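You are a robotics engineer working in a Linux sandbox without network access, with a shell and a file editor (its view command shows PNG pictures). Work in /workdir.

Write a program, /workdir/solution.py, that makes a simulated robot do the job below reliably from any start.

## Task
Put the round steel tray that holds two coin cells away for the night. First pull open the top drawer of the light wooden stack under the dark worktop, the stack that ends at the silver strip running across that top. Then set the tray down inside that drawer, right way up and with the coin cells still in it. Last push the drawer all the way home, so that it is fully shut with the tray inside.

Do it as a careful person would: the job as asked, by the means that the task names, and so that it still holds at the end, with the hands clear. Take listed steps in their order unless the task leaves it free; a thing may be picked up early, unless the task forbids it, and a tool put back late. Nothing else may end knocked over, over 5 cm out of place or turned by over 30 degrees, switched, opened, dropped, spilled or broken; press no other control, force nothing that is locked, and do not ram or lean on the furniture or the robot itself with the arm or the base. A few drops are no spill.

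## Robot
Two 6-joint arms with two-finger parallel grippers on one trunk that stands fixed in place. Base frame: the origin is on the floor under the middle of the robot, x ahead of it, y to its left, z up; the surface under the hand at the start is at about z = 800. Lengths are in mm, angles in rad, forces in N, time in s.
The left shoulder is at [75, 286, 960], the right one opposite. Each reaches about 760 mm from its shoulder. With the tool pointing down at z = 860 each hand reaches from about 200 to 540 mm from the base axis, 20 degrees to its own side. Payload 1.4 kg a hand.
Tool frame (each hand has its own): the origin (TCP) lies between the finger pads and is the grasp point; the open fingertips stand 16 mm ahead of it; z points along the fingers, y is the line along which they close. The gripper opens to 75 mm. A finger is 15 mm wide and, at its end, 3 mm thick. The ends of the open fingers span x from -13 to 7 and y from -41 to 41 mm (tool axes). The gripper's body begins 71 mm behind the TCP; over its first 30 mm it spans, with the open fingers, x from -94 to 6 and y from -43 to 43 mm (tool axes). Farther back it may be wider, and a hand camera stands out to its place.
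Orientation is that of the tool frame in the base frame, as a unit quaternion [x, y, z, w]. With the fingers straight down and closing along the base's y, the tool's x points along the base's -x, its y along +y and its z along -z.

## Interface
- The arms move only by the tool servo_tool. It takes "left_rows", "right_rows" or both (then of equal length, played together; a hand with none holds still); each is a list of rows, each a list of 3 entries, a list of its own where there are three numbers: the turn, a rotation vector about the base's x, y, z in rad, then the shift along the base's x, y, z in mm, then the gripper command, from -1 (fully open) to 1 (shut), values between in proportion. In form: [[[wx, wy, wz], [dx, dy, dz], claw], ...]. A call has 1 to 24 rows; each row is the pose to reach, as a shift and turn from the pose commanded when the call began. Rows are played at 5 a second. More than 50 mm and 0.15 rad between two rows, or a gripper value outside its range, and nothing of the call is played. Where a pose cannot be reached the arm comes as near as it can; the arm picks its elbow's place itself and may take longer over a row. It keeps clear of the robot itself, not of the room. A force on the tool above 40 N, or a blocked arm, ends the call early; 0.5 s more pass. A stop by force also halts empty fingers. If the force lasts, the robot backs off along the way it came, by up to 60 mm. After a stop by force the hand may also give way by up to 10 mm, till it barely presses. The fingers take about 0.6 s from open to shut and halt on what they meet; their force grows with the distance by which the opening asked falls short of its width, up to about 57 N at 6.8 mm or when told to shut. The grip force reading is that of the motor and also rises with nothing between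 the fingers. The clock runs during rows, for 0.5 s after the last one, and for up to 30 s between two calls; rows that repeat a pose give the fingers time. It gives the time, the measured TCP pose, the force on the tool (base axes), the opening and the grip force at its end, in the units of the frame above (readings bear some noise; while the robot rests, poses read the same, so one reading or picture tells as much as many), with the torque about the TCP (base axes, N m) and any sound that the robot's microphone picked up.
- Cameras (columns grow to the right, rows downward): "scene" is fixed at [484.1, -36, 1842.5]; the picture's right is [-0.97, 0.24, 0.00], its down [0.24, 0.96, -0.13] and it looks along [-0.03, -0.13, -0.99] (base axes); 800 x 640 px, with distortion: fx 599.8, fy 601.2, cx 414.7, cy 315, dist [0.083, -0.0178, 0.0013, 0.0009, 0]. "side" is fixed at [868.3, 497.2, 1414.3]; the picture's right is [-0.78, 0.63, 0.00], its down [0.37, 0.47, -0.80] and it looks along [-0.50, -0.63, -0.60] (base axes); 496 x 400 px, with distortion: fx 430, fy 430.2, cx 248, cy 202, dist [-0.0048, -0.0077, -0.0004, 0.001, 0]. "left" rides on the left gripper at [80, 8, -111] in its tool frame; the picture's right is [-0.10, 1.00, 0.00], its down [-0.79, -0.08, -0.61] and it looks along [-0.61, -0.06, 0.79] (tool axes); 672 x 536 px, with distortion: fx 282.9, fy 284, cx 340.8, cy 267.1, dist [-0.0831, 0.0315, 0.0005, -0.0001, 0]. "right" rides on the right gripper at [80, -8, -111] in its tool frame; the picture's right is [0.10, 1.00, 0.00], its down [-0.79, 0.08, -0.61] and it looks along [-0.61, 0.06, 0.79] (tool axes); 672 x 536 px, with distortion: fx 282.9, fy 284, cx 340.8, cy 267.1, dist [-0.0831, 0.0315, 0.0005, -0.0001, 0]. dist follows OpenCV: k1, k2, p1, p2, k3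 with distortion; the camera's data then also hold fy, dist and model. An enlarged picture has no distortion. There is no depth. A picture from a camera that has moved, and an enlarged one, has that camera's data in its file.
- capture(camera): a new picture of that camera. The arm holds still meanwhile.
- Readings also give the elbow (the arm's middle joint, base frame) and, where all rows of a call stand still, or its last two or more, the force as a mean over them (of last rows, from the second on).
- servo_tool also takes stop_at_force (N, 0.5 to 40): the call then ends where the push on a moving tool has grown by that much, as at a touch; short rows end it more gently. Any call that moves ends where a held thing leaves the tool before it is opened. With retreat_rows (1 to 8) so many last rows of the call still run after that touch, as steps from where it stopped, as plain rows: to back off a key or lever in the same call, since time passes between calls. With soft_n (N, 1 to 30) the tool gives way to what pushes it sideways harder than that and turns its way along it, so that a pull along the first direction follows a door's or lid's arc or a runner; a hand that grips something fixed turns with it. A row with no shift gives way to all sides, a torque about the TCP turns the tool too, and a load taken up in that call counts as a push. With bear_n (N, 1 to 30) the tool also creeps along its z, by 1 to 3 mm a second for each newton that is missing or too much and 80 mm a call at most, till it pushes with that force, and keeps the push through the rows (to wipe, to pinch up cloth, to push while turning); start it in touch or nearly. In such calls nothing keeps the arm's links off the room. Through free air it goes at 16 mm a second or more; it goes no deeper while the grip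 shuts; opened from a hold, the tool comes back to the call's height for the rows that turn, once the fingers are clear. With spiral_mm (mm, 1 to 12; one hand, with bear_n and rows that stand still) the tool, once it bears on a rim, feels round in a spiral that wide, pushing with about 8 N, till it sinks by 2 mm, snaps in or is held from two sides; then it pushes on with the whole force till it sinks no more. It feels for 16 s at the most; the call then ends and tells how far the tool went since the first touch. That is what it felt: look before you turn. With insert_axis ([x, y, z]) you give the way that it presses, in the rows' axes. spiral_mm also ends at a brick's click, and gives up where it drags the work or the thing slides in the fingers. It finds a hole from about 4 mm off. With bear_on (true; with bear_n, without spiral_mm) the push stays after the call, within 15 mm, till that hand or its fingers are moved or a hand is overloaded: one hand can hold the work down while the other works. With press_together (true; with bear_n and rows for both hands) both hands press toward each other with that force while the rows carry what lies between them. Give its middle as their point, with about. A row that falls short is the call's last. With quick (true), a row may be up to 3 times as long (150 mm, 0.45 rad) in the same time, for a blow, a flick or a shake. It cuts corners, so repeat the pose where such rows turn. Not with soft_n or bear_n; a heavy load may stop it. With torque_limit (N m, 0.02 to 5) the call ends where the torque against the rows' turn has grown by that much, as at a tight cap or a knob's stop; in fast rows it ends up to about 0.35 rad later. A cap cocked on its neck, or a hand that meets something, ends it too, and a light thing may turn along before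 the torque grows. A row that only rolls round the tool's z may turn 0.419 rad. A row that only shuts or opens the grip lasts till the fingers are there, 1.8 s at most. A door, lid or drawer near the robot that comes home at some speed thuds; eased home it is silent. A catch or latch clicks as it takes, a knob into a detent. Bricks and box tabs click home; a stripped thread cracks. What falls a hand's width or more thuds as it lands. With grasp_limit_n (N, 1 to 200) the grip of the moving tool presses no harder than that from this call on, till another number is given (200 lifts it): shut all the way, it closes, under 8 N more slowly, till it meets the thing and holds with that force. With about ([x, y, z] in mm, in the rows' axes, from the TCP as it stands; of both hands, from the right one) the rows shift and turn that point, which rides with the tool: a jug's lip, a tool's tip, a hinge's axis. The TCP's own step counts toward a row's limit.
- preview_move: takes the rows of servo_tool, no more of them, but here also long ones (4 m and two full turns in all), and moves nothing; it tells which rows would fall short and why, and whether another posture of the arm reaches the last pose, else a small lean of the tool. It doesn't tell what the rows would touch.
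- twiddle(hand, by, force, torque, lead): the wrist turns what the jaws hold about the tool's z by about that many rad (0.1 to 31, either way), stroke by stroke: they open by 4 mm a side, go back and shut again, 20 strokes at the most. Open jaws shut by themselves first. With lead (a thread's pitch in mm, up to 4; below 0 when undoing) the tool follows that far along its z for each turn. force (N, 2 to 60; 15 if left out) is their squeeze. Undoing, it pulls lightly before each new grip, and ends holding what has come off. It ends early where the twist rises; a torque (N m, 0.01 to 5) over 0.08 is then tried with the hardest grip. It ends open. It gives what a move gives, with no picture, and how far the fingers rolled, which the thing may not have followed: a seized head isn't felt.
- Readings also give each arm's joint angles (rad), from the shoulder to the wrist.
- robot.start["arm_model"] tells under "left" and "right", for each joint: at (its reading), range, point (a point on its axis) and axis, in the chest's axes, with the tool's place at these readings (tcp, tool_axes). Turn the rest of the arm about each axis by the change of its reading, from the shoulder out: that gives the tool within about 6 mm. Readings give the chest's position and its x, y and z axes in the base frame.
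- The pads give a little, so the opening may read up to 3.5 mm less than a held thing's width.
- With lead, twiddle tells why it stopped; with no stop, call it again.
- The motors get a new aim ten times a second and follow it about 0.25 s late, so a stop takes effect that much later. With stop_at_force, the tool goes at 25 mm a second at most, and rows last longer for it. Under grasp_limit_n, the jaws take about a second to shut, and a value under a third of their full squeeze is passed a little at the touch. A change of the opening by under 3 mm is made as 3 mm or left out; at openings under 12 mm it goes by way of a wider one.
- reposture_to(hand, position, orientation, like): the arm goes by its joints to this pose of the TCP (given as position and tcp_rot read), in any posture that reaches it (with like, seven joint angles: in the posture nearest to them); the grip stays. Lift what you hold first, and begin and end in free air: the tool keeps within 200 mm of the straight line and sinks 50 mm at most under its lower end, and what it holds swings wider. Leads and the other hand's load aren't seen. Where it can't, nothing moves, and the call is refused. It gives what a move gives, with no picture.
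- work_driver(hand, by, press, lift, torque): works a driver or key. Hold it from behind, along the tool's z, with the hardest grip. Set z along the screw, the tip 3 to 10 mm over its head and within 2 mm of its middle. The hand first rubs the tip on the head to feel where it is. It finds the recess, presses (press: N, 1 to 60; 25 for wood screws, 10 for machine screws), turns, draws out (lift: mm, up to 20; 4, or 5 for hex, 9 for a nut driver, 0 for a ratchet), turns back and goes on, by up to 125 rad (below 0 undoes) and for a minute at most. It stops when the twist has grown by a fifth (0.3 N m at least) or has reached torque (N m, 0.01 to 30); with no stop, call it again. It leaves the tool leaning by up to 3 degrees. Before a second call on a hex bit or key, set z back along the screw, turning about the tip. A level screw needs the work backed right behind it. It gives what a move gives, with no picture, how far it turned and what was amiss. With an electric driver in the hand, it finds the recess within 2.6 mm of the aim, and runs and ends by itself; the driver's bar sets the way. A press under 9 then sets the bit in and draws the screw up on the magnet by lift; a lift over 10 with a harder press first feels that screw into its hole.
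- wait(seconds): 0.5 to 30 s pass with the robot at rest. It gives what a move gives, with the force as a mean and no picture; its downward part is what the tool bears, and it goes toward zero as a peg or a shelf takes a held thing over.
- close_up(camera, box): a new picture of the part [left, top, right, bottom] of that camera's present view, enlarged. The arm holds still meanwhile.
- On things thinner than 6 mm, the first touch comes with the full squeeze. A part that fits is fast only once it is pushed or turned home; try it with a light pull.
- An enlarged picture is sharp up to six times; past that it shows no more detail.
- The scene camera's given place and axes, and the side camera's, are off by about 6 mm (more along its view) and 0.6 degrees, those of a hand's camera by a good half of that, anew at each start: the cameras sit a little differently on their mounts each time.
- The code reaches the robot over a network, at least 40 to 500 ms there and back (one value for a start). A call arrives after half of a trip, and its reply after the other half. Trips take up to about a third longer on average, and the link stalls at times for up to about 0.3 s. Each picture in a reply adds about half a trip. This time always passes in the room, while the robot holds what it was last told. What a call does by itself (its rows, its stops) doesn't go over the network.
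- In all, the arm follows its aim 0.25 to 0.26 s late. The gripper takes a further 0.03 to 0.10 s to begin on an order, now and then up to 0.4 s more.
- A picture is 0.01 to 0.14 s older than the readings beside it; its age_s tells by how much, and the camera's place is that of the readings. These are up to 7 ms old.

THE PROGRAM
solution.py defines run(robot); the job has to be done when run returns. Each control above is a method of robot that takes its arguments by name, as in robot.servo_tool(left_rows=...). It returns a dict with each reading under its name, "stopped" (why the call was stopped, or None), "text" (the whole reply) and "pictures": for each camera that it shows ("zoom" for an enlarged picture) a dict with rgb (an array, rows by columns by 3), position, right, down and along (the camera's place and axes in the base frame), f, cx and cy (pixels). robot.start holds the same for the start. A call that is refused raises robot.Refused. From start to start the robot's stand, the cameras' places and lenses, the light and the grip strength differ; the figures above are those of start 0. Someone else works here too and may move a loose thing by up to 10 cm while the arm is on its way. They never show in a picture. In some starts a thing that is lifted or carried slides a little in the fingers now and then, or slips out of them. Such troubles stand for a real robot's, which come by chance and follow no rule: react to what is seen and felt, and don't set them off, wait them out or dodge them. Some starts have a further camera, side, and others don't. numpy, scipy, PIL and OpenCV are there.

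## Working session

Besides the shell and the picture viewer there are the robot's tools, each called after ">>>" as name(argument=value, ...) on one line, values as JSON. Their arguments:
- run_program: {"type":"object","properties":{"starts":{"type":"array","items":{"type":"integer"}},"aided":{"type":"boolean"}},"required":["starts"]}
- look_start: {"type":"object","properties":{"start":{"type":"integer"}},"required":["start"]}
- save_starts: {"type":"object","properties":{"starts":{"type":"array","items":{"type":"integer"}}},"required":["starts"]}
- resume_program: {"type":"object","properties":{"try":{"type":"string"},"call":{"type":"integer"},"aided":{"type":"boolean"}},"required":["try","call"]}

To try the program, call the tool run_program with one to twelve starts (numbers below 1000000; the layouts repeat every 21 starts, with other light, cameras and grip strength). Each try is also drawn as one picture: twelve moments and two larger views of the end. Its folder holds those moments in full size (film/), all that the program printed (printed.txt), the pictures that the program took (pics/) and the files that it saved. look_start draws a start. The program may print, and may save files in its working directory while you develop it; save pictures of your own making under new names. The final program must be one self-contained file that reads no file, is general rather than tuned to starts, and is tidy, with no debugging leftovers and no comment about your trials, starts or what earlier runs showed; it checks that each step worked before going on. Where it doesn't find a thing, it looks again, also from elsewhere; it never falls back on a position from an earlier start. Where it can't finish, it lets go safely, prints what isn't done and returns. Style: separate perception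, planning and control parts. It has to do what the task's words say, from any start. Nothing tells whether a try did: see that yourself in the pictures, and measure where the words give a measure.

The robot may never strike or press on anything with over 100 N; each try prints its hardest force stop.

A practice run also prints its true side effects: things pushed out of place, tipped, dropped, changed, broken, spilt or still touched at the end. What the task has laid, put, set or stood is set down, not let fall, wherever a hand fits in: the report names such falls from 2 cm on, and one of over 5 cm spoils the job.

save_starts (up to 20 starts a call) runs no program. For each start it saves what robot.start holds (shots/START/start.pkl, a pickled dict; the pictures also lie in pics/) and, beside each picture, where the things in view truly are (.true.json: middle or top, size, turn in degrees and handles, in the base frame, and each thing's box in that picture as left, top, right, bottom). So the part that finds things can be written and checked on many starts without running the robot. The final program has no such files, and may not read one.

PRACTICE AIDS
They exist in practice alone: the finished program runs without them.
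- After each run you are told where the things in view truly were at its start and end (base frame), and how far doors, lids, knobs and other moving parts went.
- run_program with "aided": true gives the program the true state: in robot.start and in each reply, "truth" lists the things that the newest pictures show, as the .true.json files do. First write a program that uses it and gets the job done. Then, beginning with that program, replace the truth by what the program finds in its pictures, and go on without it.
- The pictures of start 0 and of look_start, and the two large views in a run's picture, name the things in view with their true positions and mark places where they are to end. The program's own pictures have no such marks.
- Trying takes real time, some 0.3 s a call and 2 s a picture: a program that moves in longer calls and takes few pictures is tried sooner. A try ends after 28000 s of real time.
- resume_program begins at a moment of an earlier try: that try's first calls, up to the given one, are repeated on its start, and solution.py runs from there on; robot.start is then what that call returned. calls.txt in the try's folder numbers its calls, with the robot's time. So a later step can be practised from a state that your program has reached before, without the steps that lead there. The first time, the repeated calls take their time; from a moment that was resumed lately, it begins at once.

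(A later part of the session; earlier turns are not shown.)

View /workdir/runs/026_start19/film.png

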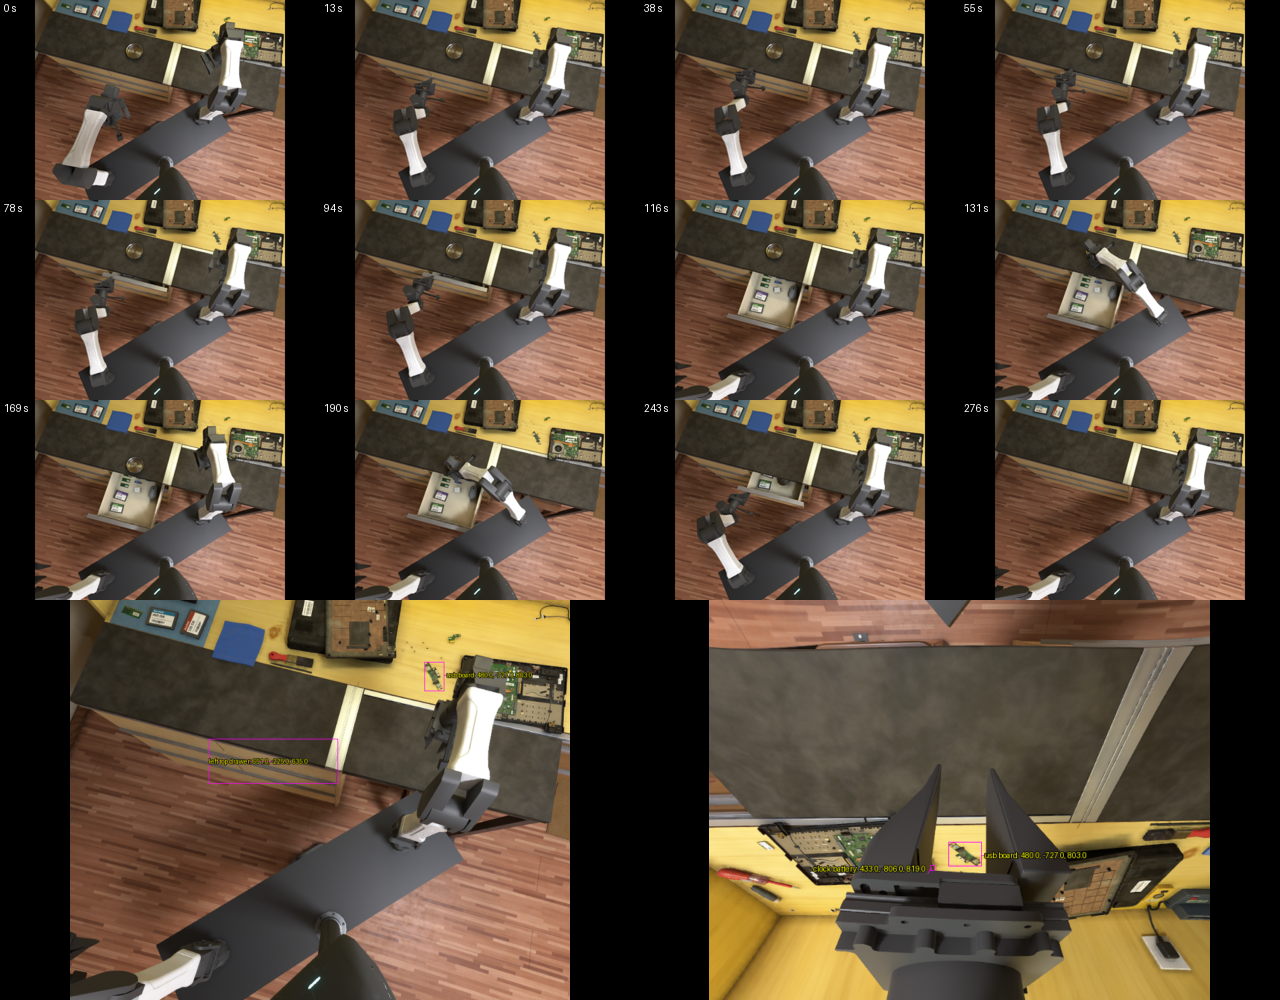

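```bash
cd /workdir/runs; for s in 10; do echo == $s; grep -v "feel " 026_start$s/log.txt | cut -c1-220 | sed -n '/candidate/,$p'; done; echo; grep -v "feel " 025_start10/log.txt | cut -c1-220 | sed -n '/at rim/,$p' | head -20
```

```text
== 10
    # candidate [-162.  -50.  830.] 0.66421854
    # room 88.0 25.0
    # sight [-162.  -74.  830.] 0.70527583 (([-161.1,  -76.1,  835. ]), (4.430912930873468))
sight   101.8 aim [-108.7 -142.5  968.1] at [-108.2 -142.5  967.7] F [ 4.2 -7.5 -2.5] gap 40.0 q3 1.01 op 338 [341.7] [([-166, -63, 815], 0)]  
    # sight [-169.1  -80.1  835. ] 0.64906645 (([-168.8,  -77.1,  831.3]), (4.263454864873808))
sight   103.5 aim [-124.6 -139.5  890.8] at [-124.4 -137.9  891.1] F [ 1.1 -0.9  2.7] gap 40.0 q3 1.22 op 338 [341.7] [([-166, -63, 815], 0)]  
    # sight [-170.8  -79.1  831.3] 0.6012833 (([-171.1,  -76.6,  831.6]), (3.9239915220534396))
sight   105.7 aim [-138.8 -133.7  866.2] at [-136.  -133.6  863.2] F [ 4.  -5.4 -1.7] gap 40.0 q3 1.18 op 338 [341.7] [([-166, -63, 815], 0)]  
at rim  109.2 aim [-148.2 -123.1  831.6] at [-145.6 -123.1  829.4] F [ 4.5 -7.   0.2] gap 40.0 q3 1.14 op 338 [341.7] [([-166, -63, 815], 0)]  
closed  111.9 aim [-148.2 -123.1  831.6] at [-147.6 -118.5  832. ] F [ 2.8 -3.5  1.4] gap 3.8 q3 1.12 op 338 [341.7] [([-169, -65, 816], 1)]  
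lift    113.6 aim [-147.6 -118.5  867. ] at [-145.8 -118.2  863.7] F [ 0.6 -3.3 -5.8] gap 3.8 q3 1.01 op 338 [341.7] [([-168, -67, 844], 2)]  
    # held (([ 6.4, -2.7,  0.9]), ([8. , 3.3, 1.7]))
over    118.7 aim [145.5 -25.5 863.7] at [145.2 -24.8 864.4] F [-0.1 -8.9 -4. ] gap 3.8 q3 1.13 op 338 [341.7] [([155, 32, 844], 2)]  
down    123.8 aim [145.5 -25.5 645.6] at [146.5 -26.  647. ] F [-0.3 -6.9  0.6] gap 3.8 q3 1.22 op 338 [341.7] [([155, 32, 627], 2)]  
    # held None
rest    130.9 aim [145.6 -29.4 613.6] at [146.2 -20.7 623.3] F [0.6 2.6 0.3] gap 3.8 q3 1.17 op 338 [341.7] [([154, 38, 605], 0)]  
unload  132.1 aim [146.2 -20.7 621.3] at [146.7 -21.  623.6] F [-0.  -6.8  3.3] gap 3.8 q3 1.11 op 338 [341.6] [([155, 39, 605], 1)]  
open    133.6 aim [146.2 -20.7 621.3] at [146.4 -21.  623.4] F [ 0.4 -4.   2.9] gap 31.9 q3 1.11 op 338 [341.6] [([154, 38, 605], 0)]  
away    135.2 aim [146.4 -32.2 651.2] at [147.7 -30.6 650.3] F [-0.4 10.  -6.2] gap 31.9 q3 1.26 op 338 [341.6] [([154, 38, 605], 0)]  
    # sight [152.5  25.  621.6] 0.607135 (([151.1,  26.8, 624.1]), (3.2677554142367984))
sight   138.6 aim [145.  -22.8 723.9] at [144.6 -25.7 720.1] F [-0.4 -6.6  1.6] gap 31.9 q3 1.26 op 338 [341.6] [([154, 38, 605], 0)]  
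    # cells 2 [np.float32(0.25921303), np.float32(0.21051447)]
prepush 155.2 aim [347.6 152.6 710.6] at [348.7 150.6 709.1] F [ 0.4 -1.1  1.9] gap 0.0 q3 2.08 op 338 [341.6] []  
push    164.1 aim [ 12.  150.  710.5] at [ 11.6 150.  709.4] F [12.6 -3.7  7.8] gap 0.0 q3 1.10 op 338 [23.8] []  
home    176.6 aim [-18.  149.7 708.8] at [-13.6 150.7 709.7] F [18.2 -6.3  7. ] gap 0.0 q3 0.88 op 338 [-0.0] []  
push    177.7 aim [-11.6 150.8 709.8] at [-10.1 151.2 709.1] F [-5.2  5.4 -4.8] gap 0.0 q3 0.91 op 338 [-0.0] []  
home    181.9 aim [-21.6 154.5 711.5] at [-14.8 148.9 707.6] F [22.3 -7.7  8.3] gap 0.0 q3 0.82 op 338 [-0.0] []  

at rim  109.4 aim [-147.4 -120.6  833.4] at [-145.1 -121.   830.7] F [ 3.5 -4.7 -0.5] gap 40.0 q3 1.12 op 337 [339.7] [([-166, -63, 815], 0)]  
closed  112.1 aim [-147.4 -120.6  833.4] at [-146.1 -117.7  832.9] F [ 3.1 -4.4  0.7] gap 3.8 q3 1.11 op 337 [339.7] [([-167, -63, 816], 2)]  
lift    113.8 aim [-146.1 -117.7  865.8] at [-144.5 -117.8  862. ] F [ 0.3 -1.1 -5.5] gap 3.8 q3 1.03 op 337 [339.7] [([-166, -66, 841], 2)]  
    # held (([ 6.3, -2.5,  2.7]), ([8.3, 3.4, 1.8]))
over    118.9 aim [145.4 -21.5 865.6] at [145.6 -23.6 865.5] F [-0.7 -7.2 -3.7] gap 3.5 q3 1.12 op 337 [339.7] [([151, 35, 841], 4)]  
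    # held None
down    122.2 aim [144.3 -24.7 726.3] at [144.8 -22.6 730.1] F [ 0.6  3.5 -1.6] gap 3.5 q3 1.28 op 337 [339.7] [([151, 37, 706], 4)]  
    ! left 124.4 stopped in row 6 (left hand): the held thing left the tool; the commanded pose is now the  | []
down    124.4 aim [144.8   1.9 690.1] at [144.8   1.9 690.1] F [0.2 0.2 0.1] gap 0.0 q3 1.21 op 337 [339.7] [([147, 11, 605], 0)] stopped in row 6 (left hand): the held thing left the tool; the commanded pose is now the 
    # held None
    # LOST time_s: 124.4
left_position: [498.8, -88.9, 690.1]
left_tcp_rot: [0.896, 0.373, 0.094, 0.221]
left_contact_force: [0.0, -0.3, 0.1]
left_wrist_torque: [-0.02, -0.03, 0.01]
left_finger_gap: 0.0
left_grasp_force: 44.2
left_joint angles: [0.805, 1.225, 0.0, 1.208, 0.225, 1.585, -1.553]
left_elbow: [246.0, 107.0, 1049.0]
right_position: [229.5, -479.1, 1003.5]
```

>>> run_program(starts=[22,23,24,25,26,27,28,29,30,31], aided=true)

```text
start 22: the program ran to its end; ended at 231 s after 148 calls; force stops 0; side effects: none; picture: runs/027_start22/film.png
truly, at the start (base frame, mm): left top drawer middle [720.0, 156.0, 635.0], slid to 0.0 (shut 0.0, open 360.0); steel parts dish middle [672.0, 177.0, 815.0], turned -45.0 degrees; 480 GB drive middle [498.0, 654.0, 805.0], turned -41.0 degrees; 8 GB memory module middle [417.0, 728.0, 803.0], turned -51.0 degrees; far left top drawer middle [390.0, 486.0, 635.0], slid to 0.0 (shut 0.0, open 360.0); antistatic pad middle [523.0, 679.0, 801.0], turned -45.0 degrees; used 120 GB drive middle [587.0, 580.0, 805.0], turned 41.0 degrees; laptop battery pack middle [557.0, 741.0, 811.0], turned -43.0 degrees
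truly, at the end (base frame, mm): left top drawer middle [720.0, 156.0, 635.0], slid to -0.0 (shut 0.0, open 360.0); steel parts dish middle [745.0, 143.0, 605.0], turned -82.0 degrees; far left top drawer middle [390.0, 486.0, 635.0], slid to 0.0 (shut 0.0, open 360.0); antistatic pad middle [523.0, 679.0, 801.0], turned -45.0 degrees; used 120 GB drive middle [587.0, 580.0, 805.0], turned 41.0 degrees
truly, parts that move: left top drawer slides from 0 (shut) to 360 (open) mm: 0 at the start, 0 to 336.4 on the way, -0 at the end; far left top drawer slides from 0 (shut) to 360 (open) mm: 0 at the start, 0 to 0 on the way, 0 at the end; left second drawer slides from 0 (shut) to 360 (open) mm: 0 at the start, 0 to 0 on the way, 0 at the end

start 23: the program ran to its end; ended at 240 s after 135 calls; force stops 0; side effects: none; picture: runs/027_start23/film.png
truly, at the start (base frame, mm): left top drawer middle [651.0, -225.0, 635.0], slid to 0.0 (shut 0.0, open 360.0); steel parts dish middle [672.0, -177.0, 815.0], turned -135.0 degrees; cooling fan middle [335.0, -791.0, 814.0], turned to -0.0 degrees (shut 0.0, open 360.0); usb board middle [480.0, -727.0, 803.0], turned 84.0 degrees; clock battery middle [433.0, -806.0, 819.0], turned -130.0 degrees; clock battery lead middle [425.0, -835.0, 818.0]
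truly, at the end (base frame, mm): left top drawer middle [651.0, -225.0, 635.0], slid to -0.0 (shut 0.0, open 360.0); steel parts dish middle [657.0, -243.0, 605.0], turned -94.0 degrees; cooling fan middle [335.0, -791.0, 814.0], turned to -0.0 degrees (shut 0.0, open 360.0); usb board middle [480.0, -727.0, 803.0], turned 84.0 degrees; clock battery middle [433.0, -806.0, 819.0], turned -130.0 degrees; opened laptop middle [288.0, -897.0, 814.0], turned -130.0 degrees
truly, parts that move: left top drawer slides from 0 (shut) to 360 (open) mm: 0 at the start, 0 to 344 on the way, -0 at the end; cooling fan turns from 0 (shut) to 360 (open) degrees: -0 at the start, -0 to -0 on the way, -0 at the end; far left top drawer slides from 0 (shut) to 360 (open) mm: 0 at the start, 0 to 0 on the way, 0 at the end; left second drawer slides from 0 (shut) to 360 (open) mm: 0 at the start, 0 to 0 on the way, 0 at the end
    ! left 219.1  | ['heard: thud']

start 24: the program ran to its end; ended at 198 s after 139 calls; force stops 0; side effects: none; picture: runs/027_start24/film.png
truly, at the start (base frame, mm): left top drawer middle [687.0, -260.0, 635.0], slid to 0.0 (shut 0.0, open 360.0); steel parts dish middle [707.0, -212.0, 815.0], turned -135.0 degrees; cooling fan middle [370.0, -826.0, 814.0], turned to -0.0 degrees (shut 0.0, open 360.0); usb board middle [516.0, -762.0, 803.0], turned 84.0 degrees; clock battery middle [469.0, -841.0, 819.0], turned -130.0 degrees
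truly, at the end (base frame, mm): left top drawer middle [687.0, -260.0, 635.0], slid to -0.0 (shut 0.0, open 360.0); steel parts dish middle [687.0, -277.0, 605.0], turned -97.0 degrees; cooling fan middle [370.0, -826.0, 814.0], turned to -0.0 degrees (shut 0.0, open 360.0); usb board middle [516.0, -762.0, 803.0], turned 84.0 degrees
truly, parts that move: left top drawer slides from 0 (shut) to 360 (open) mm: 0 at the start, 0 to 342.6 on the way, -0 at the end; cooling fan turns from 0 (shut) to 360 (open) degrees: -0 at the start, -0 to -0 on the way, -0 at the end; far left top drawer slides from 0 (shut) to 360 (open) mm: 0 at the start, 0 to 0 on the way, 0 at the end; left second drawer slides from 0 (shut) to 360 (open) mm: 0 at the start, 0 to 0 on the way, 0 at the end; old laptop lid turns from 0 (shut) to 130 (open) degrees: -0 at the start, -0 to -0 on the way, -0 at the end
    ! left 182.7  | ['heard: thud']

start 25: the program ran to its end; ended at 184 s after 141 calls; force stops 0; side effects: none; picture: runs/027_start25/film.png
truly, at the start (base frame, mm): left top drawer middle [720.0, 156.0, 635.0], slid to 0.0 (shut 0.0, open 360.0); steel parts dish middle [672.0, 177.0, 815.0], turned -45.0 degrees; 480 GB drive middle [498.0, 654.0, 805.0], turned -41.0 degrees; 8 GB memory module middle [417.0, 728.0, 803.0], turned -51.0 degrees; far left top drawer middle [390.0, 486.0, 635.0], slid to 0.0 (shut 0.0, open 360.0); antistatic pad middle [523.0, 679.0, 801.0], turned -45.0 degrees; used 120 GB drive middle [587.0, 580.0, 805.0], turned 41.0 degrees; laptop battery pack middle [557.0, 741.0, 811.0], turned -43.0 degrees
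truly, at the end (base frame, mm): left top drawer middle [720.0, 156.0, 635.0], slid to -0.0 (shut 0.0, open 360.0); steel parts dish middle [746.0, 163.0, 605.0], turned -71.0 degrees; 8 GB memory module middle [417.0, 728.0, 803.0], turned -51.0 degrees; 480 GB drive middle [498.0, 654.0, 805.0], turned -41.0 degrees; far left top drawer middle [390.0, 486.0, 635.0], slid to 0.0 (shut 0.0, open 360.0); antistatic pad middle [523.0, 679.0, 801.0], turned -45.0 degrees; used 120 GB drive middle [587.0, 580.0, 805.0], turned 41.0 degrees
truly, parts that move: left top drawer slides from 0 (shut) to 360 (open) mm: 0 at the start, 0 to 342.1 on the way, -0 at the end; far left top drawer slides from 0 (shut) to 360 (open) mm: 0 at the start, 0 to 0 on the way, 0 at the end; left second drawer slides from 0 (shut) to 360 (open) mm: 0 at the start, 0 to 0 on the way, 0 at the end
    ! right 45.1  | ["right hand out of reach, approached as far as the arm can: row 1 (row 1: the arm can't take that pose from this posture; short by 0.0 mm and 0.07 rad)"]
    ! right 168.8  | ['heard: thud']

start 26: the program ran to its end; ended at 228 s after 138 calls; force stops 0; side effects: none; picture: runs/027_start26/film.png
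truly, at the start (base frame, mm): left top drawer middle [651.0, -225.0, 635.0], slid to 0.0 (shut 0.0, open 360.0); steel parts dish middle [672.0, -177.0, 815.0], turned -135.0 degrees; cooling fan middle [335.0, -791.0, 814.0], turned to -0.0 degrees (shut 0.0, open 360.0); usb board middle [480.0, -727.0, 803.0], turned 84.0 degrees; clock battery middle [434.0, -806.0, 819.0], turned -130.0 degrees; clock battery lead middle [425.0, -835.0, 818.0]; opened laptop middle [288.0, -897.0, 814.0], turned -130.0 degrees
truly, at the end (base frame, mm): left top drawer middle [651.0, -225.0, 635.0], slid to -0.0 (shut 0.0, open 360.0); steel parts dish middle [649.0, -251.0, 605.0], turned -102.0 degrees; cooling fan middle [335.0, -791.0, 814.0], turned to -0.0 degrees (shut 0.0, open 360.0); usb board middle [480.0, -727.0, 803.0], turned 84.0 degrees
truly, parts that move: left top drawer slides from 0 (shut) to 360 (open) mm: 0 at the start, 0 to 344.5 on the way, -0 at the end; cooling fan turns from 0 (shut) to 360 (open) degrees: -0 at the start, -0 to -0 on the way, -0 at the end; far left top drawer slides from 0 (shut) to 360 (open) mm: 0 at the start, 0 to 0 on the way, 0 at the end; left second drawer slides from 0 (shut) to 360 (open) mm: 0 at the start, 0 to 0 on the way, 0 at the end; old laptop lid turns from 0 (shut) to 130 (open) degrees: -0 at the start, -0 to -0 on the way, -0 at the end

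start 27: the program ran to its end; ended at 263 s after 190 calls; force stops 1, the hardest at 40 N; side effects: none; picture: runs/027_start27/film.png
truly, at the start (base frame, mm): left top drawer middle [687.0, -260.0, 635.0], slid to 0.0 (shut 0.0, open 360.0); steel parts dish middle [707.0, -212.0, 815.0], turned -135.0 degrees; cooling fan middle [370.0, -826.0, 814.0], turned to -0.0 degrees (shut 0.0, open 360.0)
truly, at the end (base frame, mm): left top drawer middle [687.0, -260.0, 635.0], slid to -0.0 (shut 0.0, open 360.0); steel parts dish middle [681.0, -275.0, 605.0], turned -95.0 degrees; cooling fan middle [370.0, -826.0, 814.0], turned to -0.0 degrees (shut 0.0, open 360.0); usb board middle [516.0, -762.0, 803.0], turned 84.0 degrees
truly, parts that move: left top drawer slides from 0 (shut) to 360 (open) mm: 0 at the start, 0 to 344.2 on the way, -0 at the end; cooling fan turns from 0 (shut) to 360 (open) degrees: -0 at the start, -0 to -0 on the way, -0 at the end; far left top drawer slides from 0 (shut) to 360 (open) mm: 0 at the start, 0 to 0 on the way, 0 at the end; left second drawer slides from 0 (shut) to 360 (open) mm: 0 at the start, 0 to 0 on the way, 0 at the end; old laptop lid turns from 0 (shut) to 130 (open) degrees: -0 at the start, -0 to -0 on the way, -0 at the end
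    ! right 121.8 stopped in row 5 (right hand): the held thing left the tool; the commanded pose is now the | []
    ! right 127.5  | ["right hand out of reach, approached as far as the arm can: row 2 (row 2: the arm can't take that pose from this posture; short by 16.0 mm and 0.0 rad)"]
    ! left 252.8 stopped in row 2 (left hand): the force on the tool passed its limit at 40 N (the readings | []

start 28: the program ran to its end; ended at 184 s after 131 calls; force stops 0; side effects: none; picture: runs/027_start28/film.png
truly, at the start (base frame, mm): left top drawer middle [720.0, 156.0, 635.0], slid to 0.0 (shut 0.0, open 360.0); steel parts dish middle [672.0, 177.0, 815.0], turned -45.0 degrees; 480 GB drive middle [498.0, 654.0, 805.0], turned -41.0 degrees; 8 GB memory module middle [417.0, 728.0, 803.0], turned -51.0 degrees; antistatic pad middle [523.0, 679.0, 801.0], turned -45.0 degrees; far left top drawer middle [390.0, 486.0, 635.0], slid to 0.0 (shut 0.0, open 360.0); used 120 GB drive middle [587.0, 580.0, 805.0], turned 41.0 degrees; laptop battery pack middle [557.0, 741.0, 811.0], turned -43.0 degrees
truly, at the end (base frame, mm): left top drawer middle [720.0, 156.0, 635.0], slid to 0.0 (shut 0.0, open 360.0); steel parts dish middle [672.0, 177.0, 815.0], turned -45.0 degrees; 8 GB memory module middle [417.0, 728.0, 803.0], turned -51.0 degrees; 480 GB drive middle [498.0, 654.0, 805.0], turned -41.0 degrees; far left top drawer middle [390.0, 486.0, 635.0], slid to 0.0 (shut 0.0, open 360.0); antistatic pad middle [523.0, 679.0, 801.0], turned -45.0 degrees; used 120 GB drive middle [587.0, 580.0, 805.0], turned 41.0 degrees; laptop battery pack middle [557.0, 741.0, 811.0], turned -43.0 degrees
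truly, parts that move: left top drawer slides from 0 (shut) to 360 (open) mm: 0 at the start, 0 to 0 on the way, 0 at the end; far left top drawer slides from 0 (shut) to 360 (open) mm: 0 at the start, 0 to 0 on the way, 0 at the end; left second drawer slides from 0 (shut) to 360 (open) mm: 0 at the start, 0 to 0 on the way, 0 at the end
Gave up, as the drawer could not be pulled open. Not done: the drawer is not opened; the tray is not in the drawer; the drawer is not shut on the tray.

start 29: the program ran to its end; ended at 191 s after 139 calls; force stops 0; side effects: none; picture: runs/027_start29/film.png
truly, at the start (base frame, mm): left top drawer middle [651.0, -225.0, 635.0], slid to 0.0 (shut 0.0, open 360.0); steel parts dish middle [672.0, -177.0, 815.0], turned -135.0 degrees; cooling fan middle [335.0, -791.0, 814.0], turned to -0.0 degrees (shut 0.0, open 360.0); usb board middle [480.0, -727.0, 803.0], turned 84.0 degrees; clock battery middle [434.0, -806.0, 819.0], turned -130.0 degrees; clock battery lead middle [425.0, -835.0, 818.0]; opened laptop middle [288.0, -897.0, 814.0], turned -130.0 degrees
truly, at the end (base frame, mm): left top drawer middle [651.0, -225.0, 635.0], slid to -0.0 (shut 0.0, open 360.0); steel parts dish middle [645.0, -229.0, 605.0], turned -96.0 degrees; cooling fan middle [335.0, -791.0, 814.0], turned to -0.0 degrees (shut 0.0, open 360.0); usb board middle [480.0, -727.0, 803.0], turned 84.0 degrees; clock battery middle [434.0, -806.0, 819.0], turned -130.0 degrees; opened laptop middle [288.0, -897.0, 814.0], turned -130.0 degrees
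truly, parts that move: left top drawer slides from 0 (shut) to 360 (open) mm: 0 at the start, 0 to 343.4 on the way, -0 at the end; cooling fan turns from 0 (shut) to 360 (open) degrees: -0 at the start, -0 to -0 on the way, -0 at the end; far left top drawer slides from 0 (shut) to 360 (open) mm: 0 at the start, 0 to 0 on the way, 0 at the end; left second drawer slides from 0 (shut) to 360 (open) mm: 0 at the start, 0 to 0 on the way, 0 at the end
    ! left 174.4  | ['heard: thud']

start 30: the program ran to its end; ended at 212 s after 143 calls; force stops 0; side effects: none; picture: runs/027_start30/film.png
truly, at the start (base frame, mm): left top drawer middle [687.0, -260.0, 635.0], slid to 0.0 (shut 0.0, open 360.0); steel parts dish middle [707.0, -212.0, 815.0], turned -135.0 degrees; coin cell middle [697.0, -223.0, 816.0], turned -135.0 degrees; coin cell middle [718.0, -202.0, 816.0], turned -135.0 degrees
truly, at the end (base frame, mm): left top drawer middle [687.0, -260.0, 635.0], slid to -0.0 (shut 0.0, open 360.0); steel parts dish middle [668.0, -275.0, 605.0], turned -97.0 degrees; cooling fan middle [370.0, -826.0, 814.0], turned to -0.0 degrees (shut 0.0, open 360.0); usb board middle [515.0, -762.0, 803.0], turned 84.0 degrees
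truly, parts that move: left top drawer slides from 0 (shut) to 360 (open) mm: 0 at the start, 0 to 342.9 on the way, -0 at the end; cooling fan turns from 0 (shut) to 360 (open) degrees: -0 at the start, -0 to -0 on the way, -0 at the end; far left top drawer slides from 0 (shut) to 360 (open) mm: 0 at the start, 0 to 0 on the way, 0 at the end; left second drawer slides from 0 (shut) to 360 (open) mm: 0 at the start, 0 to 0 on the way, 0 at the end; old laptop lid turns from 0 (shut) to 130 (open) degrees: -0 at the start, -0 to -0 on the way, -0 at the end
    ! left 192.4  | ['heard: thud']

start 31: the program ran to its end; ended at 207 s after 139 calls; force stops 0; side effects: none; picture: runs/027_start31/film.png
truly, at the start (base frame, mm): left top drawer middle [720.0, 156.0, 635.0], slid to 0.0 (shut 0.0, open 360.0); steel parts dish middle [672.0, 177.0, 815.0], turned -45.0 degrees; 480 GB drive middle [498.0, 654.0, 805.0], turned -41.0 degrees; 8 GB memory module middle [417.0, 728.0, 803.0], turned -51.0 degrees; far left top drawer middle [390.0, 486.0, 635.0], slid to 0.0 (shut 0.0, open 360.0); antistatic pad middle [523.0, 679.0, 801.0], turned -45.0 degrees; used 120 GB drive middle [587.0, 580.0, 805.0], turned 41.0 degrees; laptop battery pack middle [557.0, 741.0, 811.0], turned -43.0 degrees
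truly, at the end (base frame, mm): left top drawer middle [720.0, 156.0, 635.0], slid to -0.0 (shut 0.0, open 360.0); steel parts dish middle [751.0, 147.0, 605.0], turned -79.0 degrees; 8 GB memory module middle [417.0, 728.0, 803.0], turned -51.0 degrees; 480 GB drive middle [498.0, 654.0, 805.0], turned -41.0 degrees; far left top drawer middle [390.0, 486.0, 635.0], slid to 0.0 (shut 0.0, open 360.0); antistatic pad middle [523.0, 679.0, 801.0], turned -45.0 degrees; used 120 GB drive middle [587.0, 580.0, 805.0], turned 41.0 degrees
truly, parts that move: left top drawer slides from 0 (shut) to 360 (open) mm: 0 at the start, 0 to 346.8 on the way, -0 at the end; far left top drawer slides from 0 (shut) to 360 (open) mm: 0 at the start, 0 to 0 on the way, 0 at the end; left second drawer slides from 0 (shut) to 360 (open) mm: 0 at the start, 0 to 0 on the way, 0 at the end
    ! right 98.5  | ["right hand out of reach, approached as far as the arm can: row 1 (row 1: the arm can't take that pose from this posture; short by 0.0 mm and 0.105 rad)"]
```

```bash
cd /workdir/runs; cat 027_start28/log.txt | cut -c1-200 | head -120
```

```text
    # Spot(side='right', right=150, way=1) 0.154 130
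sight    11.3 aim [ 60. 150. 714.] at [ 60.5 148.2 713.7] F [ 6.4 -4.8  7.1] gap 75.0 q3 1.41 op 0 [0.0] []  
    # lip ((-4.724400913731747), (770.8193933852929))
sight    14.5 aim [ 32.7 151.9 739.5] at [ 33.9 151.8 739.2] F [ 0.1 -0.1  1.9] gap 75.0 q3 1.30 op 0 [0.0] []  
    # lip ((-1.8773683500986502), (768.7899085198395))
before   18.1 aim [  2.  154.1 786.3] at [ 33.3 145.8 743.1] F [19.3 -4.4 -0.6] gap 74.5 q3 1.24 op 0 [0.0] []  
       feel 4 behind 4.1 res 26.8 drift 0.0
face     19.0 aim [ -1.5 154.1 786.3] at [ 33.9 145.3 741. ] F [26.8 -9.4  5.6] gap 74.5 q3 1.22 op 0 [0.0] []  
clamp    26.0 aim [ 28.4 149.3 753.7] at [ 31.2 150.9 752.6] F [0.6 0.1 1.5] gap 0.0 q3 1.29 op 0 [0.0] []  
eased    29.2 aim [ 65.1 149.  741.8] at [ 65.5 149.4 741.1] F [-4.1  2.7 -4.6] gap 74.8 q3 1.47 op 0 [0.0] []  
sight    32.1 aim [ 59.  150.4 734.1] at [ 62.7 149.8 727.5] F [ 1.1 -1.3  0.7] gap 74.8 q3 1.42 op 0 [0.0] []  
    # lip ((0.14029621058560476), (771.6867650775922))
sight    35.1 aim [ 34.  148.1 737.2] at [ 38.1 147.3 728.5] F [-2.   2.3 -5.7] gap 74.8 q3 1.30 op 0 [0.0] []  
    # lip ((0.1255023074149455), (771.1365872879488))
before   38.7 aim [  1.9 156.5 791.4] at [ 33.6 144.9 743.9] F [18.7 -6.5  0.3] gap 74.4 q3 1.24 op 0 [0.0] []  
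       feel 4 behind 3.3 res 22.8 drift 0.0
       feel 7 behind 6.5 res 27.7 drift 1.9
face     40.5 aim [ -5.1 156.8 792.1] at [ 33.1 144.3 741.7] F [27.7 -8.   5.5] gap 74.2 q3 1.19 op 0 [0.0] []  
clamp    47.9 aim [ 27.5 148.5 754.4] at [ 30.2 148.8 750.7] F [ 0.8 -0.9  0.3] gap 0.0 q3 1.29 op 0 [0.0] []  
eased    51.1 aim [ 64.2 148.2 742.5] at [ 63.  147.2 741. ] F [-4.4  3.1 -3.8] gap 75.0 q3 1.47 op 0 [0.0] []  
sight    53.8 aim [ 59.8 152.5 737.4] at [ 62.5 148.1 729.5] F [ 1.9 -2.8 -0.2] gap 75.0 q3 1.43 op 0 [0.0] []  
    # lip ((0.3632170374097942), (771.5583721034745))
sight    57.0 aim [ 33.4 151.6 737.5] at [ 36.4 148.5 728.5] F [ 2.8 -2.  -0.8] gap 75.0 q3 1.29 op 0 [0.0] []  
    # lip ((-0.4074590177639078), (771.0149089580445))
before   60.6 aim [  2.8 153.6 782. ] at [ 32.7 146.2 739.8] F [18.6 -3.8 -2.3] gap 74.6 q3 1.23 op 0 [0.0] []  
       feel 4 behind 3.6 res 29.5 drift 0.0
face     61.5 aim [ -0.7 153.6 782. ] at [ 32.8 145.4 737.8] F [ 29.5 -10.9   7.6] gap 74.5 q3 1.22 op 0 [0.0] []  
clamp    68.7 aim [ 27.7 149.1 750.4] at [ 30.4 152.1 750.7] F [0.5 0.6 1.9] gap 0.0 q3 1.28 op 0 [0.0] []  
eased    71.9 aim [ 64.3 148.8 738.5] at [ 65.1 149.8 738.4] F [-3.   2.1 -3.8] gap 75.0 q3 1.46 op 0 [0.0] []  
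sight    73.7 aim [ 59.  147.9 733.5] at [ 60.8 149.8 734.7] F [ 1.6 -1.1  4.5] gap 75.0 q3 1.43 op 0 [0.0] []  
    # lip ((-0.8885201089704331), (769.9265926455986))
sight    77.0 aim [ 32.  149.7 736.4] at [ 35.6 148.6 731.4] F [-6.1  5.5 -6.8] gap 75.0 q3 1.29 op 0 [0.0] []  
    # lip ((1.0178841276162651), (770.8249942065974))
before   81.0 aim [ -0.6 155.3 804.8] at [ 35.1 145.2 746.5] F [20.4 -4.5 -1.9] gap 74.4 q3 1.25 op 0 [0.0] []  
       feel 4 behind 4.2 res 24.6 drift 0.0
face     81.9 aim [ -4.1 155.3 804.8] at [ 35.8 144.3 744.4] F [24.6 -6.8  4.5] gap 74.4 q3 1.22 op 0 [0.0] []  
clamp    89.5 aim [ 28.6 149.2 757.3] at [ 30.5 151.  756.4] F [ 0.3 -0.1  1.3] gap 0.0 q3 1.30 op 0 [0.0] []  
eased    92.6 aim [ 65.2 148.9 745.4] at [ 65.6 148.2 744.8] F [-4.2  1.5 -2.1] gap 75.0 q3 1.48 op 0 [0.0] []  
sight    95.4 aim [ 59.6 151.1 737.7] at [ 60.4 148.5 730.7] F [-4.7  3.9 -6.8] gap 75.0 q3 1.42 op 0 [0.0] []  
    # lip ((-0.2336531942174691), (771.6910925533493))
sight    98.7 aim [ 36.  149.7 738.1] at [ 37.2 147.1 728.7] F [1.3 0.1 0.6] gap 75.0 q3 1.30 op 0 [0.0] []  
    # lip ((0.2551366547786824), (770.9360424918086))
before  102.4 aim [  3.6 155.7 770.6] at [ 31.9 146.1 736.5] F [19.9 -5.4  0.3] gap 74.6 q3 1.21 op 0 [0.0] []  
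       feel 4 behind 3.2 res 25.3 drift 0.0
face    103.2 aim [  0.1 155.7 770.6] at [ 31.6 145.8 734.4] F [25.3 -8.9  6.9] gap 74.6 q3 1.19 op 0 [0.0] []  
clamp   110.3 aim [ 27.3 149.1 746.9] at [ 32.  149.1 739.1] F [-1.3  1.4 -1.1] gap 0.0 q3 1.27 op 0 [0.0] []  
eased   113.5 aim [ 63.9 148.8 735. ] at [ 64.2 147.6 733.9] F [-3.1  1.2 -4.5] gap 74.5 q3 1.45 op 0 [0.0] []  
sight   114.4 aim [ 60.  150.  735.9] at [ 59.5 148.6 737. ] F [ 3.3 -3.1  5.3] gap 74.5 q3 1.43 op 0 [0.0] []  
    # lip ((-0.4081588371125677), (769.5825870426842))
sight   116.7 aim [ 33.8 152.  734.4] at [ 35.8 150.6 733.9] F [ 6.6 -5.3  5.1] gap 74.5 q3 1.29 op 0 [0.0] []  
    # lip ((1.23257707253511), (768.7138123152538))
before  120.9 aim [  0.8 154.  809.5] at [ 34.6 145.6 750.9] F [15.7 -3.6 -6.1] gap 74.0 q3 1.28 op 0 [0.0] []  
       feel 4 behind 4.5 res 26.5 drift 0.0
face    121.9 aim [ -2.7 154.  809.5] at [ 35.6 145.2 748.5] F [26.5 -9.4  5.8] gap 73.8 q3 1.25 op 0 [0.0] []  
clamp   129.7 aim [ 28.2 149.7 761.4] at [ 30.1 150.4 760.4] F [ 2.  -1.5  2.6] gap 0.0 q3 1.31 op 0 [0.0] []  
eased   132.9 aim [ 64.8 149.5 749.5] at [ 65.  149.5 748. ] F [-4.4  3.2 -4.8] gap 75.0 q3 1.49 op 0 [0.0] []  
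sight   135.6 aim [ 60.2 148.8 734.7] at [ 63.6 147.8 725.7] F [-0.7  1.4 -2.3] gap 75.0 q3 1.44 op 0 [0.0] []  
    # lip ((-1.3152080263654873), (771.659514960221))
sight   137.9 aim [ 34.  148.8 734. ] at [ 35.9 149.9 735. ] F [ 4.2 -2.   3.2] gap 75.0 q3 1.29 op 0 [0.0] []  
    # lip ((0.3625611327392077), (769.2575714238353))
before  141.9 aim [  1.1 157.9 791.6] at [ 34.4 144.3 740.5] F [23.6 -8.5  2.7] gap 74.4 q3 1.23 op 0 [0.0] []  
       feel 4 behind 3.4 res 26.0 drift 0.0
face    142.8 aim [ -2.4 157.9 791.6] at [ 34.4 143.5 739.3] F [26.  -9.1  5.1] gap 74.4 q3 1.22 op 0 [0.0] []  
clamp   150.4 aim [ 28.3 147.7 752.1] at [ 31.4 149.9 752.2] F [-0.6  0.6  0.4] gap 0.0 q3 1.30 op 0 [0.0] []  
eased   153.6 aim [ 65.  147.4 740.2] at [ 64.8 147.1 740.3] F [-5.3  2.7 -5.5] gap 74.9 q3 1.47 op 0 [0.0] []  
sight   156.3 aim [ 59.6 151.3 736.3] at [ 62.6 148.  729.4] F [-3.5  2.3 -6.9] gap 74.9 q3 1.43 op 0 [0.0] []  
    # lip ((0.28873656437612755), (771.6287303470082))
sight   159.3 aim [ 34.  150.  738.6] at [ 38.  148.4 729. ] F [-0.  -0.6 -0.5] gap 74.9 q3 1.30 op 0 [0.0] []  
    # lip ((-0.47569411556900176), (770.6537292821032))
before  163.0 aim [  2.8 153.7 787.6] at [ 32.8 146.3 745.6] F [17.6 -4.  -2.3] gap 74.5 q3 1.25 op 0 [0.0] []  
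       feel 4 behind 4.0 res 26.0 drift 0.0
face    163.9 aim [ -0.7 153.7 787.6] at [ 33.3 146.  743.4] F [ 26.  -10.2   6.4] gap 74.4 q3 1.23 op 0 [0.0] []  
clamp   170.9 aim [ 28.2 149.3 756.1] at [ 30.6 151.8 752.4] F [-0.8  0.1  0.5] gap 0.0 q3 1.28 op 0 [0.0] []  
eased   174.1 aim [ 64.8 149.  744.2] at [ 63.5 149.2 742.2] F [-5.5  3.6 -4.6] gap 75.0 q3 1.46 op 0 [0.0] []  
```

```bash
cd /workdir/runs; grep -v "feel " 027_start27/log.txt | cut -c1-200 | sed -n '/closed/,/prepush/p' | head -30; sed -n '/prepush/,$p' 027_start27/log.txt | cut -c1-200
```

```text
closed  119.5 aim [-142.3   -6.7  838.1] at [-141.8   -8.8  839.1] F [1.1 0.7 1.6] gap 3.8 q3 0.65 op 340 [344.2] [([-168, -60, 816], 2)]  
    ! right 121.8 stopped in row 5 (right hand): the held thing left the tool; the commanded pose is now the | []
lift    121.8 aim [-149.1  -20.2  902.9] at [-149.1  -20.2  902.9] F [ 0.3  1.8 -0.6] gap 0.0 q3 0.32 op 340 [344.2] [([-165, -49, 815], 0)] stopped in row 5 (right hand): the held thing left the tool
    # held None
down    121.8 aim [-149.1  -20.2  902.9] at [-149.1  -20.2  902.9] F [ 0.3  1.8 -0.6] gap 0.0 q3 0.32 op 340 [344.2] [([-165, -49, 815], 0)] stopped in row 5 (right hand): the held thing left the tool
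    # held None
unload  123.3 aim [-149.1  -20.2  900.9] at [-149.6  -20.5  904.5] F [ 2.3  3.3 -0.7] gap 0.0 q3 0.32 op 340 [344.2] [([-165, -49, 815], 0)]  
open    124.9 aim [-149.1  -20.2  900.9] at [-150.4  -20.8  904.9] F [-0.9 -2.3  0.1] gap 32.1 q3 0.32 op 340 [344.2] [([-165, -49, 815], 0)]  
away    126.4 aim [-142.   -10.   931.6] at [-141.5   -9.1  929.5] F [-4.7 -5.9  1.3] gap 32.1 q3 0.49 op 340 [344.2] [([-165, -49, 815], 0)]  
    ! right 127.5  | ["right hand out of reach, approached as far as the arm can: row 2 (row 2: the arm can't take that pose from this posture; short by 16.0 mm and 0.0 rad)"]
over    134.4 aim [147.9  65.5 960.1] at [147.3  68.5 950.4] F [-0.3  4.8 -2.2] gap 32.1 q3 1.80 op 340 [344.2] [([-165, -49, 815], 0)]  
    # sight [ 59.5 139.  627.2] 0.29665005 None
sight   143.0 aim [146.   65.1 733.4] at [146.8  67.8 726.7] F [ 0.1  3.6 -2.4] gap 32.1 q3 2.15 op 340 [344.2] [([-165, -49, 815], 0)]  
    # sight [ 59.5 141.  627.2] 0.38478917 None
sight   145.7 aim [146.1  70.  779.6] at [145.7  69.8 775.2] F [ 0.3 -2.1 -2.1] gap 32.1 q3 2.16 op 340 [344.2] [([-165, -49, 815], 0)]  
    # sight [ 57.5 139.  627.2] 0.36018565 None
sight   148.7 aim [146.1  67.3 841.9] at [146.3  68.5 835.2] F [-0.4 -1.9 -3.6] gap 32.1 q3 2.08 op 340 [344.2] [([-165, -49, 815], 0)]  
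    # candidate [-156.  -38.  830.] 0.6674946
    # sight [-170.  -42.  830.] 0.53384596 (([-169.4,  -39. ,  839.2]), (2.549627143522341))
sight   162.8 aim [-94.8  49.6 968.1] at [-94.5  48.9 960.9] F [ 6.6 10.1 -3.9] gap 40.0 q3 0.96 op 340 [344.2] [([-165, -49, 815], 0)]  
    # sight [-169.4  -41.   839.2] 0.6545637 (([-168.4,  -42.6,  837.3]), (1.7208603799948738))
sight   166.7 aim [-129.    19.2  900.6] at [-128.7   21.6  894.2] F [ 2.8  3.9 -1.4] gap 40.0 q3 0.79 op 340 [344.2] [([-165, -49, 815], 0)]  
    # sight [-164.4  -44.6  837.3] 0.6446777 (([-164.6,  -45.8,  836.8]), (1.3292281110835389))
sight   170.1 aim [-132.7    7.5  876.3] at [-133.7    9.4  869.1] F [ 5.2  6.7 -0.3] gap 40.0 q3 0.73 op 340 [344.2] [([-165, -49, 815], 0)]  
at rim  175.1 aim [-136.3   -5.4  841.4] at [-136.3   -5.7  835.4] F [ 2.3  3.3 -0.1] gap 40.0 q3 0.68 op 340 [344.2] [([-165, -49, 815], 0)]  
closed  177.9 aim [-136.3   -5.4  841.4] at [-138.4   -5.   836.5] F [ 4.7  6.2 -0.3] gap 3.0 q3 0.67 op 340 [344.2] [([-166, -52, 816], 2)]  
lift    179.4 aim [-138.4   -5.   871.5] at [-140.1   -4.3  872.2] F [ 4.1  5.1 -3.4] gap 3.0 q3 0.46 op 340 [344.2] [([-165, -53, 850], 3)]  
    # held (([-1.3, -2.1,  2.1]), ([-2.6, -0.9,  0.4]))
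over    186.6 aim [147.3  70.  876.5] at [146.5  71.4 870. ] F [ 0.9  5.3 -3. ] gap 3.0 q3 2.03 op 340 [344.2] [([157, 18, 849], 3)]  
down    194.9 aim [145.8  64.9 658.4] at [146.5  65.4 652.8] F [ 0.1  0.4 -6.2] gap 3.0 q3 2.10 op 340 [344.2] [([155, 13, 632], 3)]  
prepush 229.0 aim [ 352.4 -152.1  720.5] at [ 349.  -150.7  716.4] F [ 0.   1.8 -4.4] gap 0.0 q3 2.37 op 340 [344.2] []  
push    238.0 aim [  12.  -150.   715.9] at [   5.1 -155.1  725.7] F [ 5.4 -0.4  1. ] gap 0.0 q3 1.22 op 340 [18.5] []  
       feel 2 behind 0.5 res 9.9 drift 0.0
       feel 5 behind -0.0 res 10.3 drift 0.2
       feel 8 behind 0.3 res 5.3 drift 0.3
       feel 10 behind 0.5 res 9.8 drift 0.3
       feel 12 behind 0.6 res 10.3 drift 0.2
       feel 15 behind 1.1 res 10.8 drift 0.4
       feel 18 behind 0.0 res 9.4 drift 0.4
       feel 20 behind 1.4 res 14.1 drift 0.5
       feel 22 behind 3.6 res 22.1 drift 0.1
       feel 25 behind 5.6 res 25.8 drift 0.4
home    249.2 aim [ -13.  -150.8  716.2] at [ -14.4 -155.4  725.3] F [25.8  4.3 10.8] gap 0.0 q3 1.05 op 340 [-0.0] []  
push    250.4 aim [ -12.1 -155.6  724.4] at [ -13.8 -156.7  726.2] F [-0.7 -1.4 -5.2] gap 0.0 q3 1.06 op 340 [-0.0] []  
       feel 2 behind 2.2 res 21.2 drift 0.0
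    ! left 252.8 stopped in row 2 (left hand): the force on the tool passed its limit at 40 N (the readings | []
       feel 5 behind 6.1 res -1.9 drift 1.2
home    252.8 aim [ -12.8 -151.9  720.5] at [ -12.8 -151.9  720.5] F [-1.9  0.1 -4.2] gap 0.0 q3 1.04 op 340 [-0.0] [] stopped in row 2 (left hand): the force on the tool passed its limit at 40 N (the
```

View /workdir/runs/027_start28/film.png

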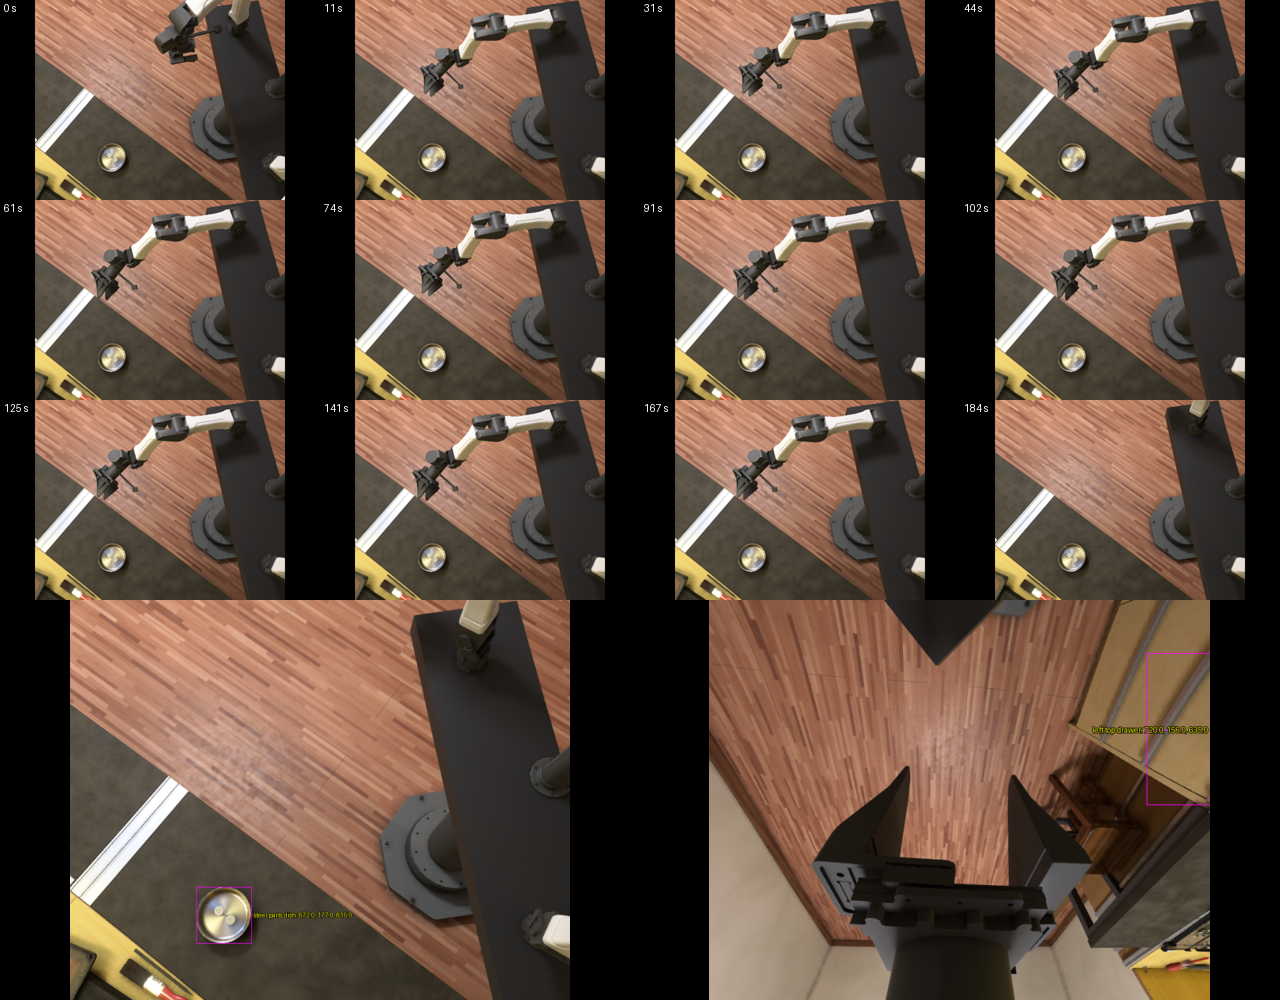

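```bash
cd /workdir/runs; ls 027_start28/pics | head -20; ls 027_start28/film; head -30 027_start28/calls.txt | cut -c1-200; cat ../dev/env.py; cat ../dev/mont.py
```

```text
000_left.json
000_left.png
000_right.json
000_right.png
000_scene.json
000_scene.png
000_side.json
000_side.png
003_scene.json
003_scene.png
007_right.json
007_right.png
011_right.json
011_right.png
026_right.json
026_right.png
030_right.json
030_right.png
046_right.json
046_right.png
00_0s.png
01_11s.png
02_31s.png
03_44s.png
04_61s.png
05_74s.png
06_91s.png
07_102s.png
08_125s.png
09_141s.png
10_167s.png
11_184s.png
1 2.1 s servo_tool
2 4.8 s servo_tool
3 5.0 s capture
4 9.3 s servo_tool
5 11.3 s servo_tool
6 11.5 s capture
7 12.7 s servo_tool
8 13.6 s servo_tool
9 14.5 s servo_tool
10 14.7 s capture
11 15.8 s servo_tool
12 17.0 s servo_tool
13 18.1 s servo_tool
14 19.0 s servo_tool
15 21.9 s servo_tool
16 26.0 s servo_tool
17 27.7 s servo_tool
18 29.2 s servo_tool
19 30.2 s servo_tool
20 31.1 s servo_tool
21 32.1 s servo_tool
22 32.3 s capture
23 33.2 s servo_tool
24 34.2 s servo_tool
25 35.1 s servo_tool
26 35.3 s capture
27 36.5 s servo_tool
28 37.6 s servo_tool
29 38.7 s servo_tool
30 39.6 s servo_tool
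import pickle,json,glob,sys,os
def load(*parts):
    return ''.join(open('/workdir/src/'+p+'.py').read() for p in parts)
def shot(s):
    st=pickle.load(open(f'/workdir/shots/{s}/start.pkl','rb'))
    import numpy as np
    T={}
    for c in st['pictures']:
        for x in json.load(open(f'/workdir/shots/{s}/pics/000_{c}.true.json'))['things']: T.setdefault(x['name'],x)
    d=T['left top drawer']; out=np.array(d['axis']);out/=np.linalg.norm(out)
    return st,np.array(d['handles'][0]),out,np.array(T['steel parts dish']['centre'])
def pic(f):
    import cv2
    c=json.load(open(f.replace('.png','.json'))); c['rgb']=cv2.imread(f)[...,::-1].copy(); return c
def hand_pose_of(picture,side,st=[None]):
    import numpy as np
    from scipy.spatial.transform import Rotation
    if st[0] is None: st[0]=shot(0)[0]
    s=st[0]; c=s['pictures'][side]; R=Rotation.from_quat(s[side+'_tcp_rot']).as_matrix()
    A0=np.array([c['right'],c['down'],c['along']]).T; A=np.array([picture['right'],picture['down'],picture['along']]).T
    Rn=A@A0.T@R
    return np.array(picture['position'])-Rn@(R.T@(np.array(c['position'])-s[side+'_position'])),Rn
import sys, cv2, numpy as np
out=sys.argv[1]; cols=int(sys.argv[2]); w=int(sys.argv[3]); fs=sys.argv[4:]
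ims=[]
for f in fs:
    im=cv2.imread(f); h=int(w*0.8); s=min(w/im.shape[1],h/im.shape[0])
    im=cv2.resize(im,None,fx=s,fy=s,interpolation=cv2.INTER_AREA if s<1 else cv2.INTER_CUBIC)
    c=np.zeros((h,w,3),np.uint8); c[:min(h,im.shape[0]),:min(w,im.shape[1])]=im[:h,:w]
    p=f.split('/'); cv2.putText(c,(p[-3] if len(p)>2 else '')+' '+p[-1],(3,14),0,0.5,(0,255,255),1); ims.append(c)
while len(ims)%cols: ims.append(np.zeros_like(ims[0]))
cv2.imwrite(out,np.vstack([np.hstack(ims[i:i+cols]) for i in range(0,len(ims),cols)]))
```

```bash
cd /workdir; python3 dev/mont.py /tmp/m.png 2 700 runs/027_start28/pics/007_right.png runs/027_start28/pics/011_right.png runs/027_start28/film/04_61s.png runs/027_start28/film/07_102s.png; cat dev/t_lip2.py
```

```text
import sys; sys.path.insert(0,'/workdir/dev')
from env import *
DBG=[]
exec(load('head','k_const','k_kin','k_view','k_lip'))
ims=[]
run,s=sys.argv[1],int(sys.argv[2])
st,Hd,out,dish=shot(s); b=Bench(Hd+(2-12)*out,out); side='right' if out[1]<0 else 'left'; right=150 if side=='right' else -150
for f in sorted(glob.glob(f'/workdir/runs/{run}_start{s}/pics/*_{side}.png'))[1:7]:
    P=pic(f); v=View(P,hand_pose_of(P,side),75)
    H,Rr=np.arange(680,880,0.5),right+np.arange(-150,151,1.0)
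    px,_=v.project(grid(b.origin,UP,H,b.right,Rr)); im=cv2.remap(np.ascontiguousarray(P['rgb'][...,::-1]),px.astype(np.float32),None,cv2.INTER_LINEAR)
    im=(255*(im/255.)**0.6).astype(np.uint8)
    tones,seen=v.sample(grid(b.origin,UP,H,b.right,Rr)); im[~seen]//=3
    n=len(DBG); r=find_lip(v,b,right); print(f[-12:],r,DBG[n:])
    ims.append(im[::-1])
cv2.imwrite('/workdir/pics/m.png',np.hstack(ims))
```

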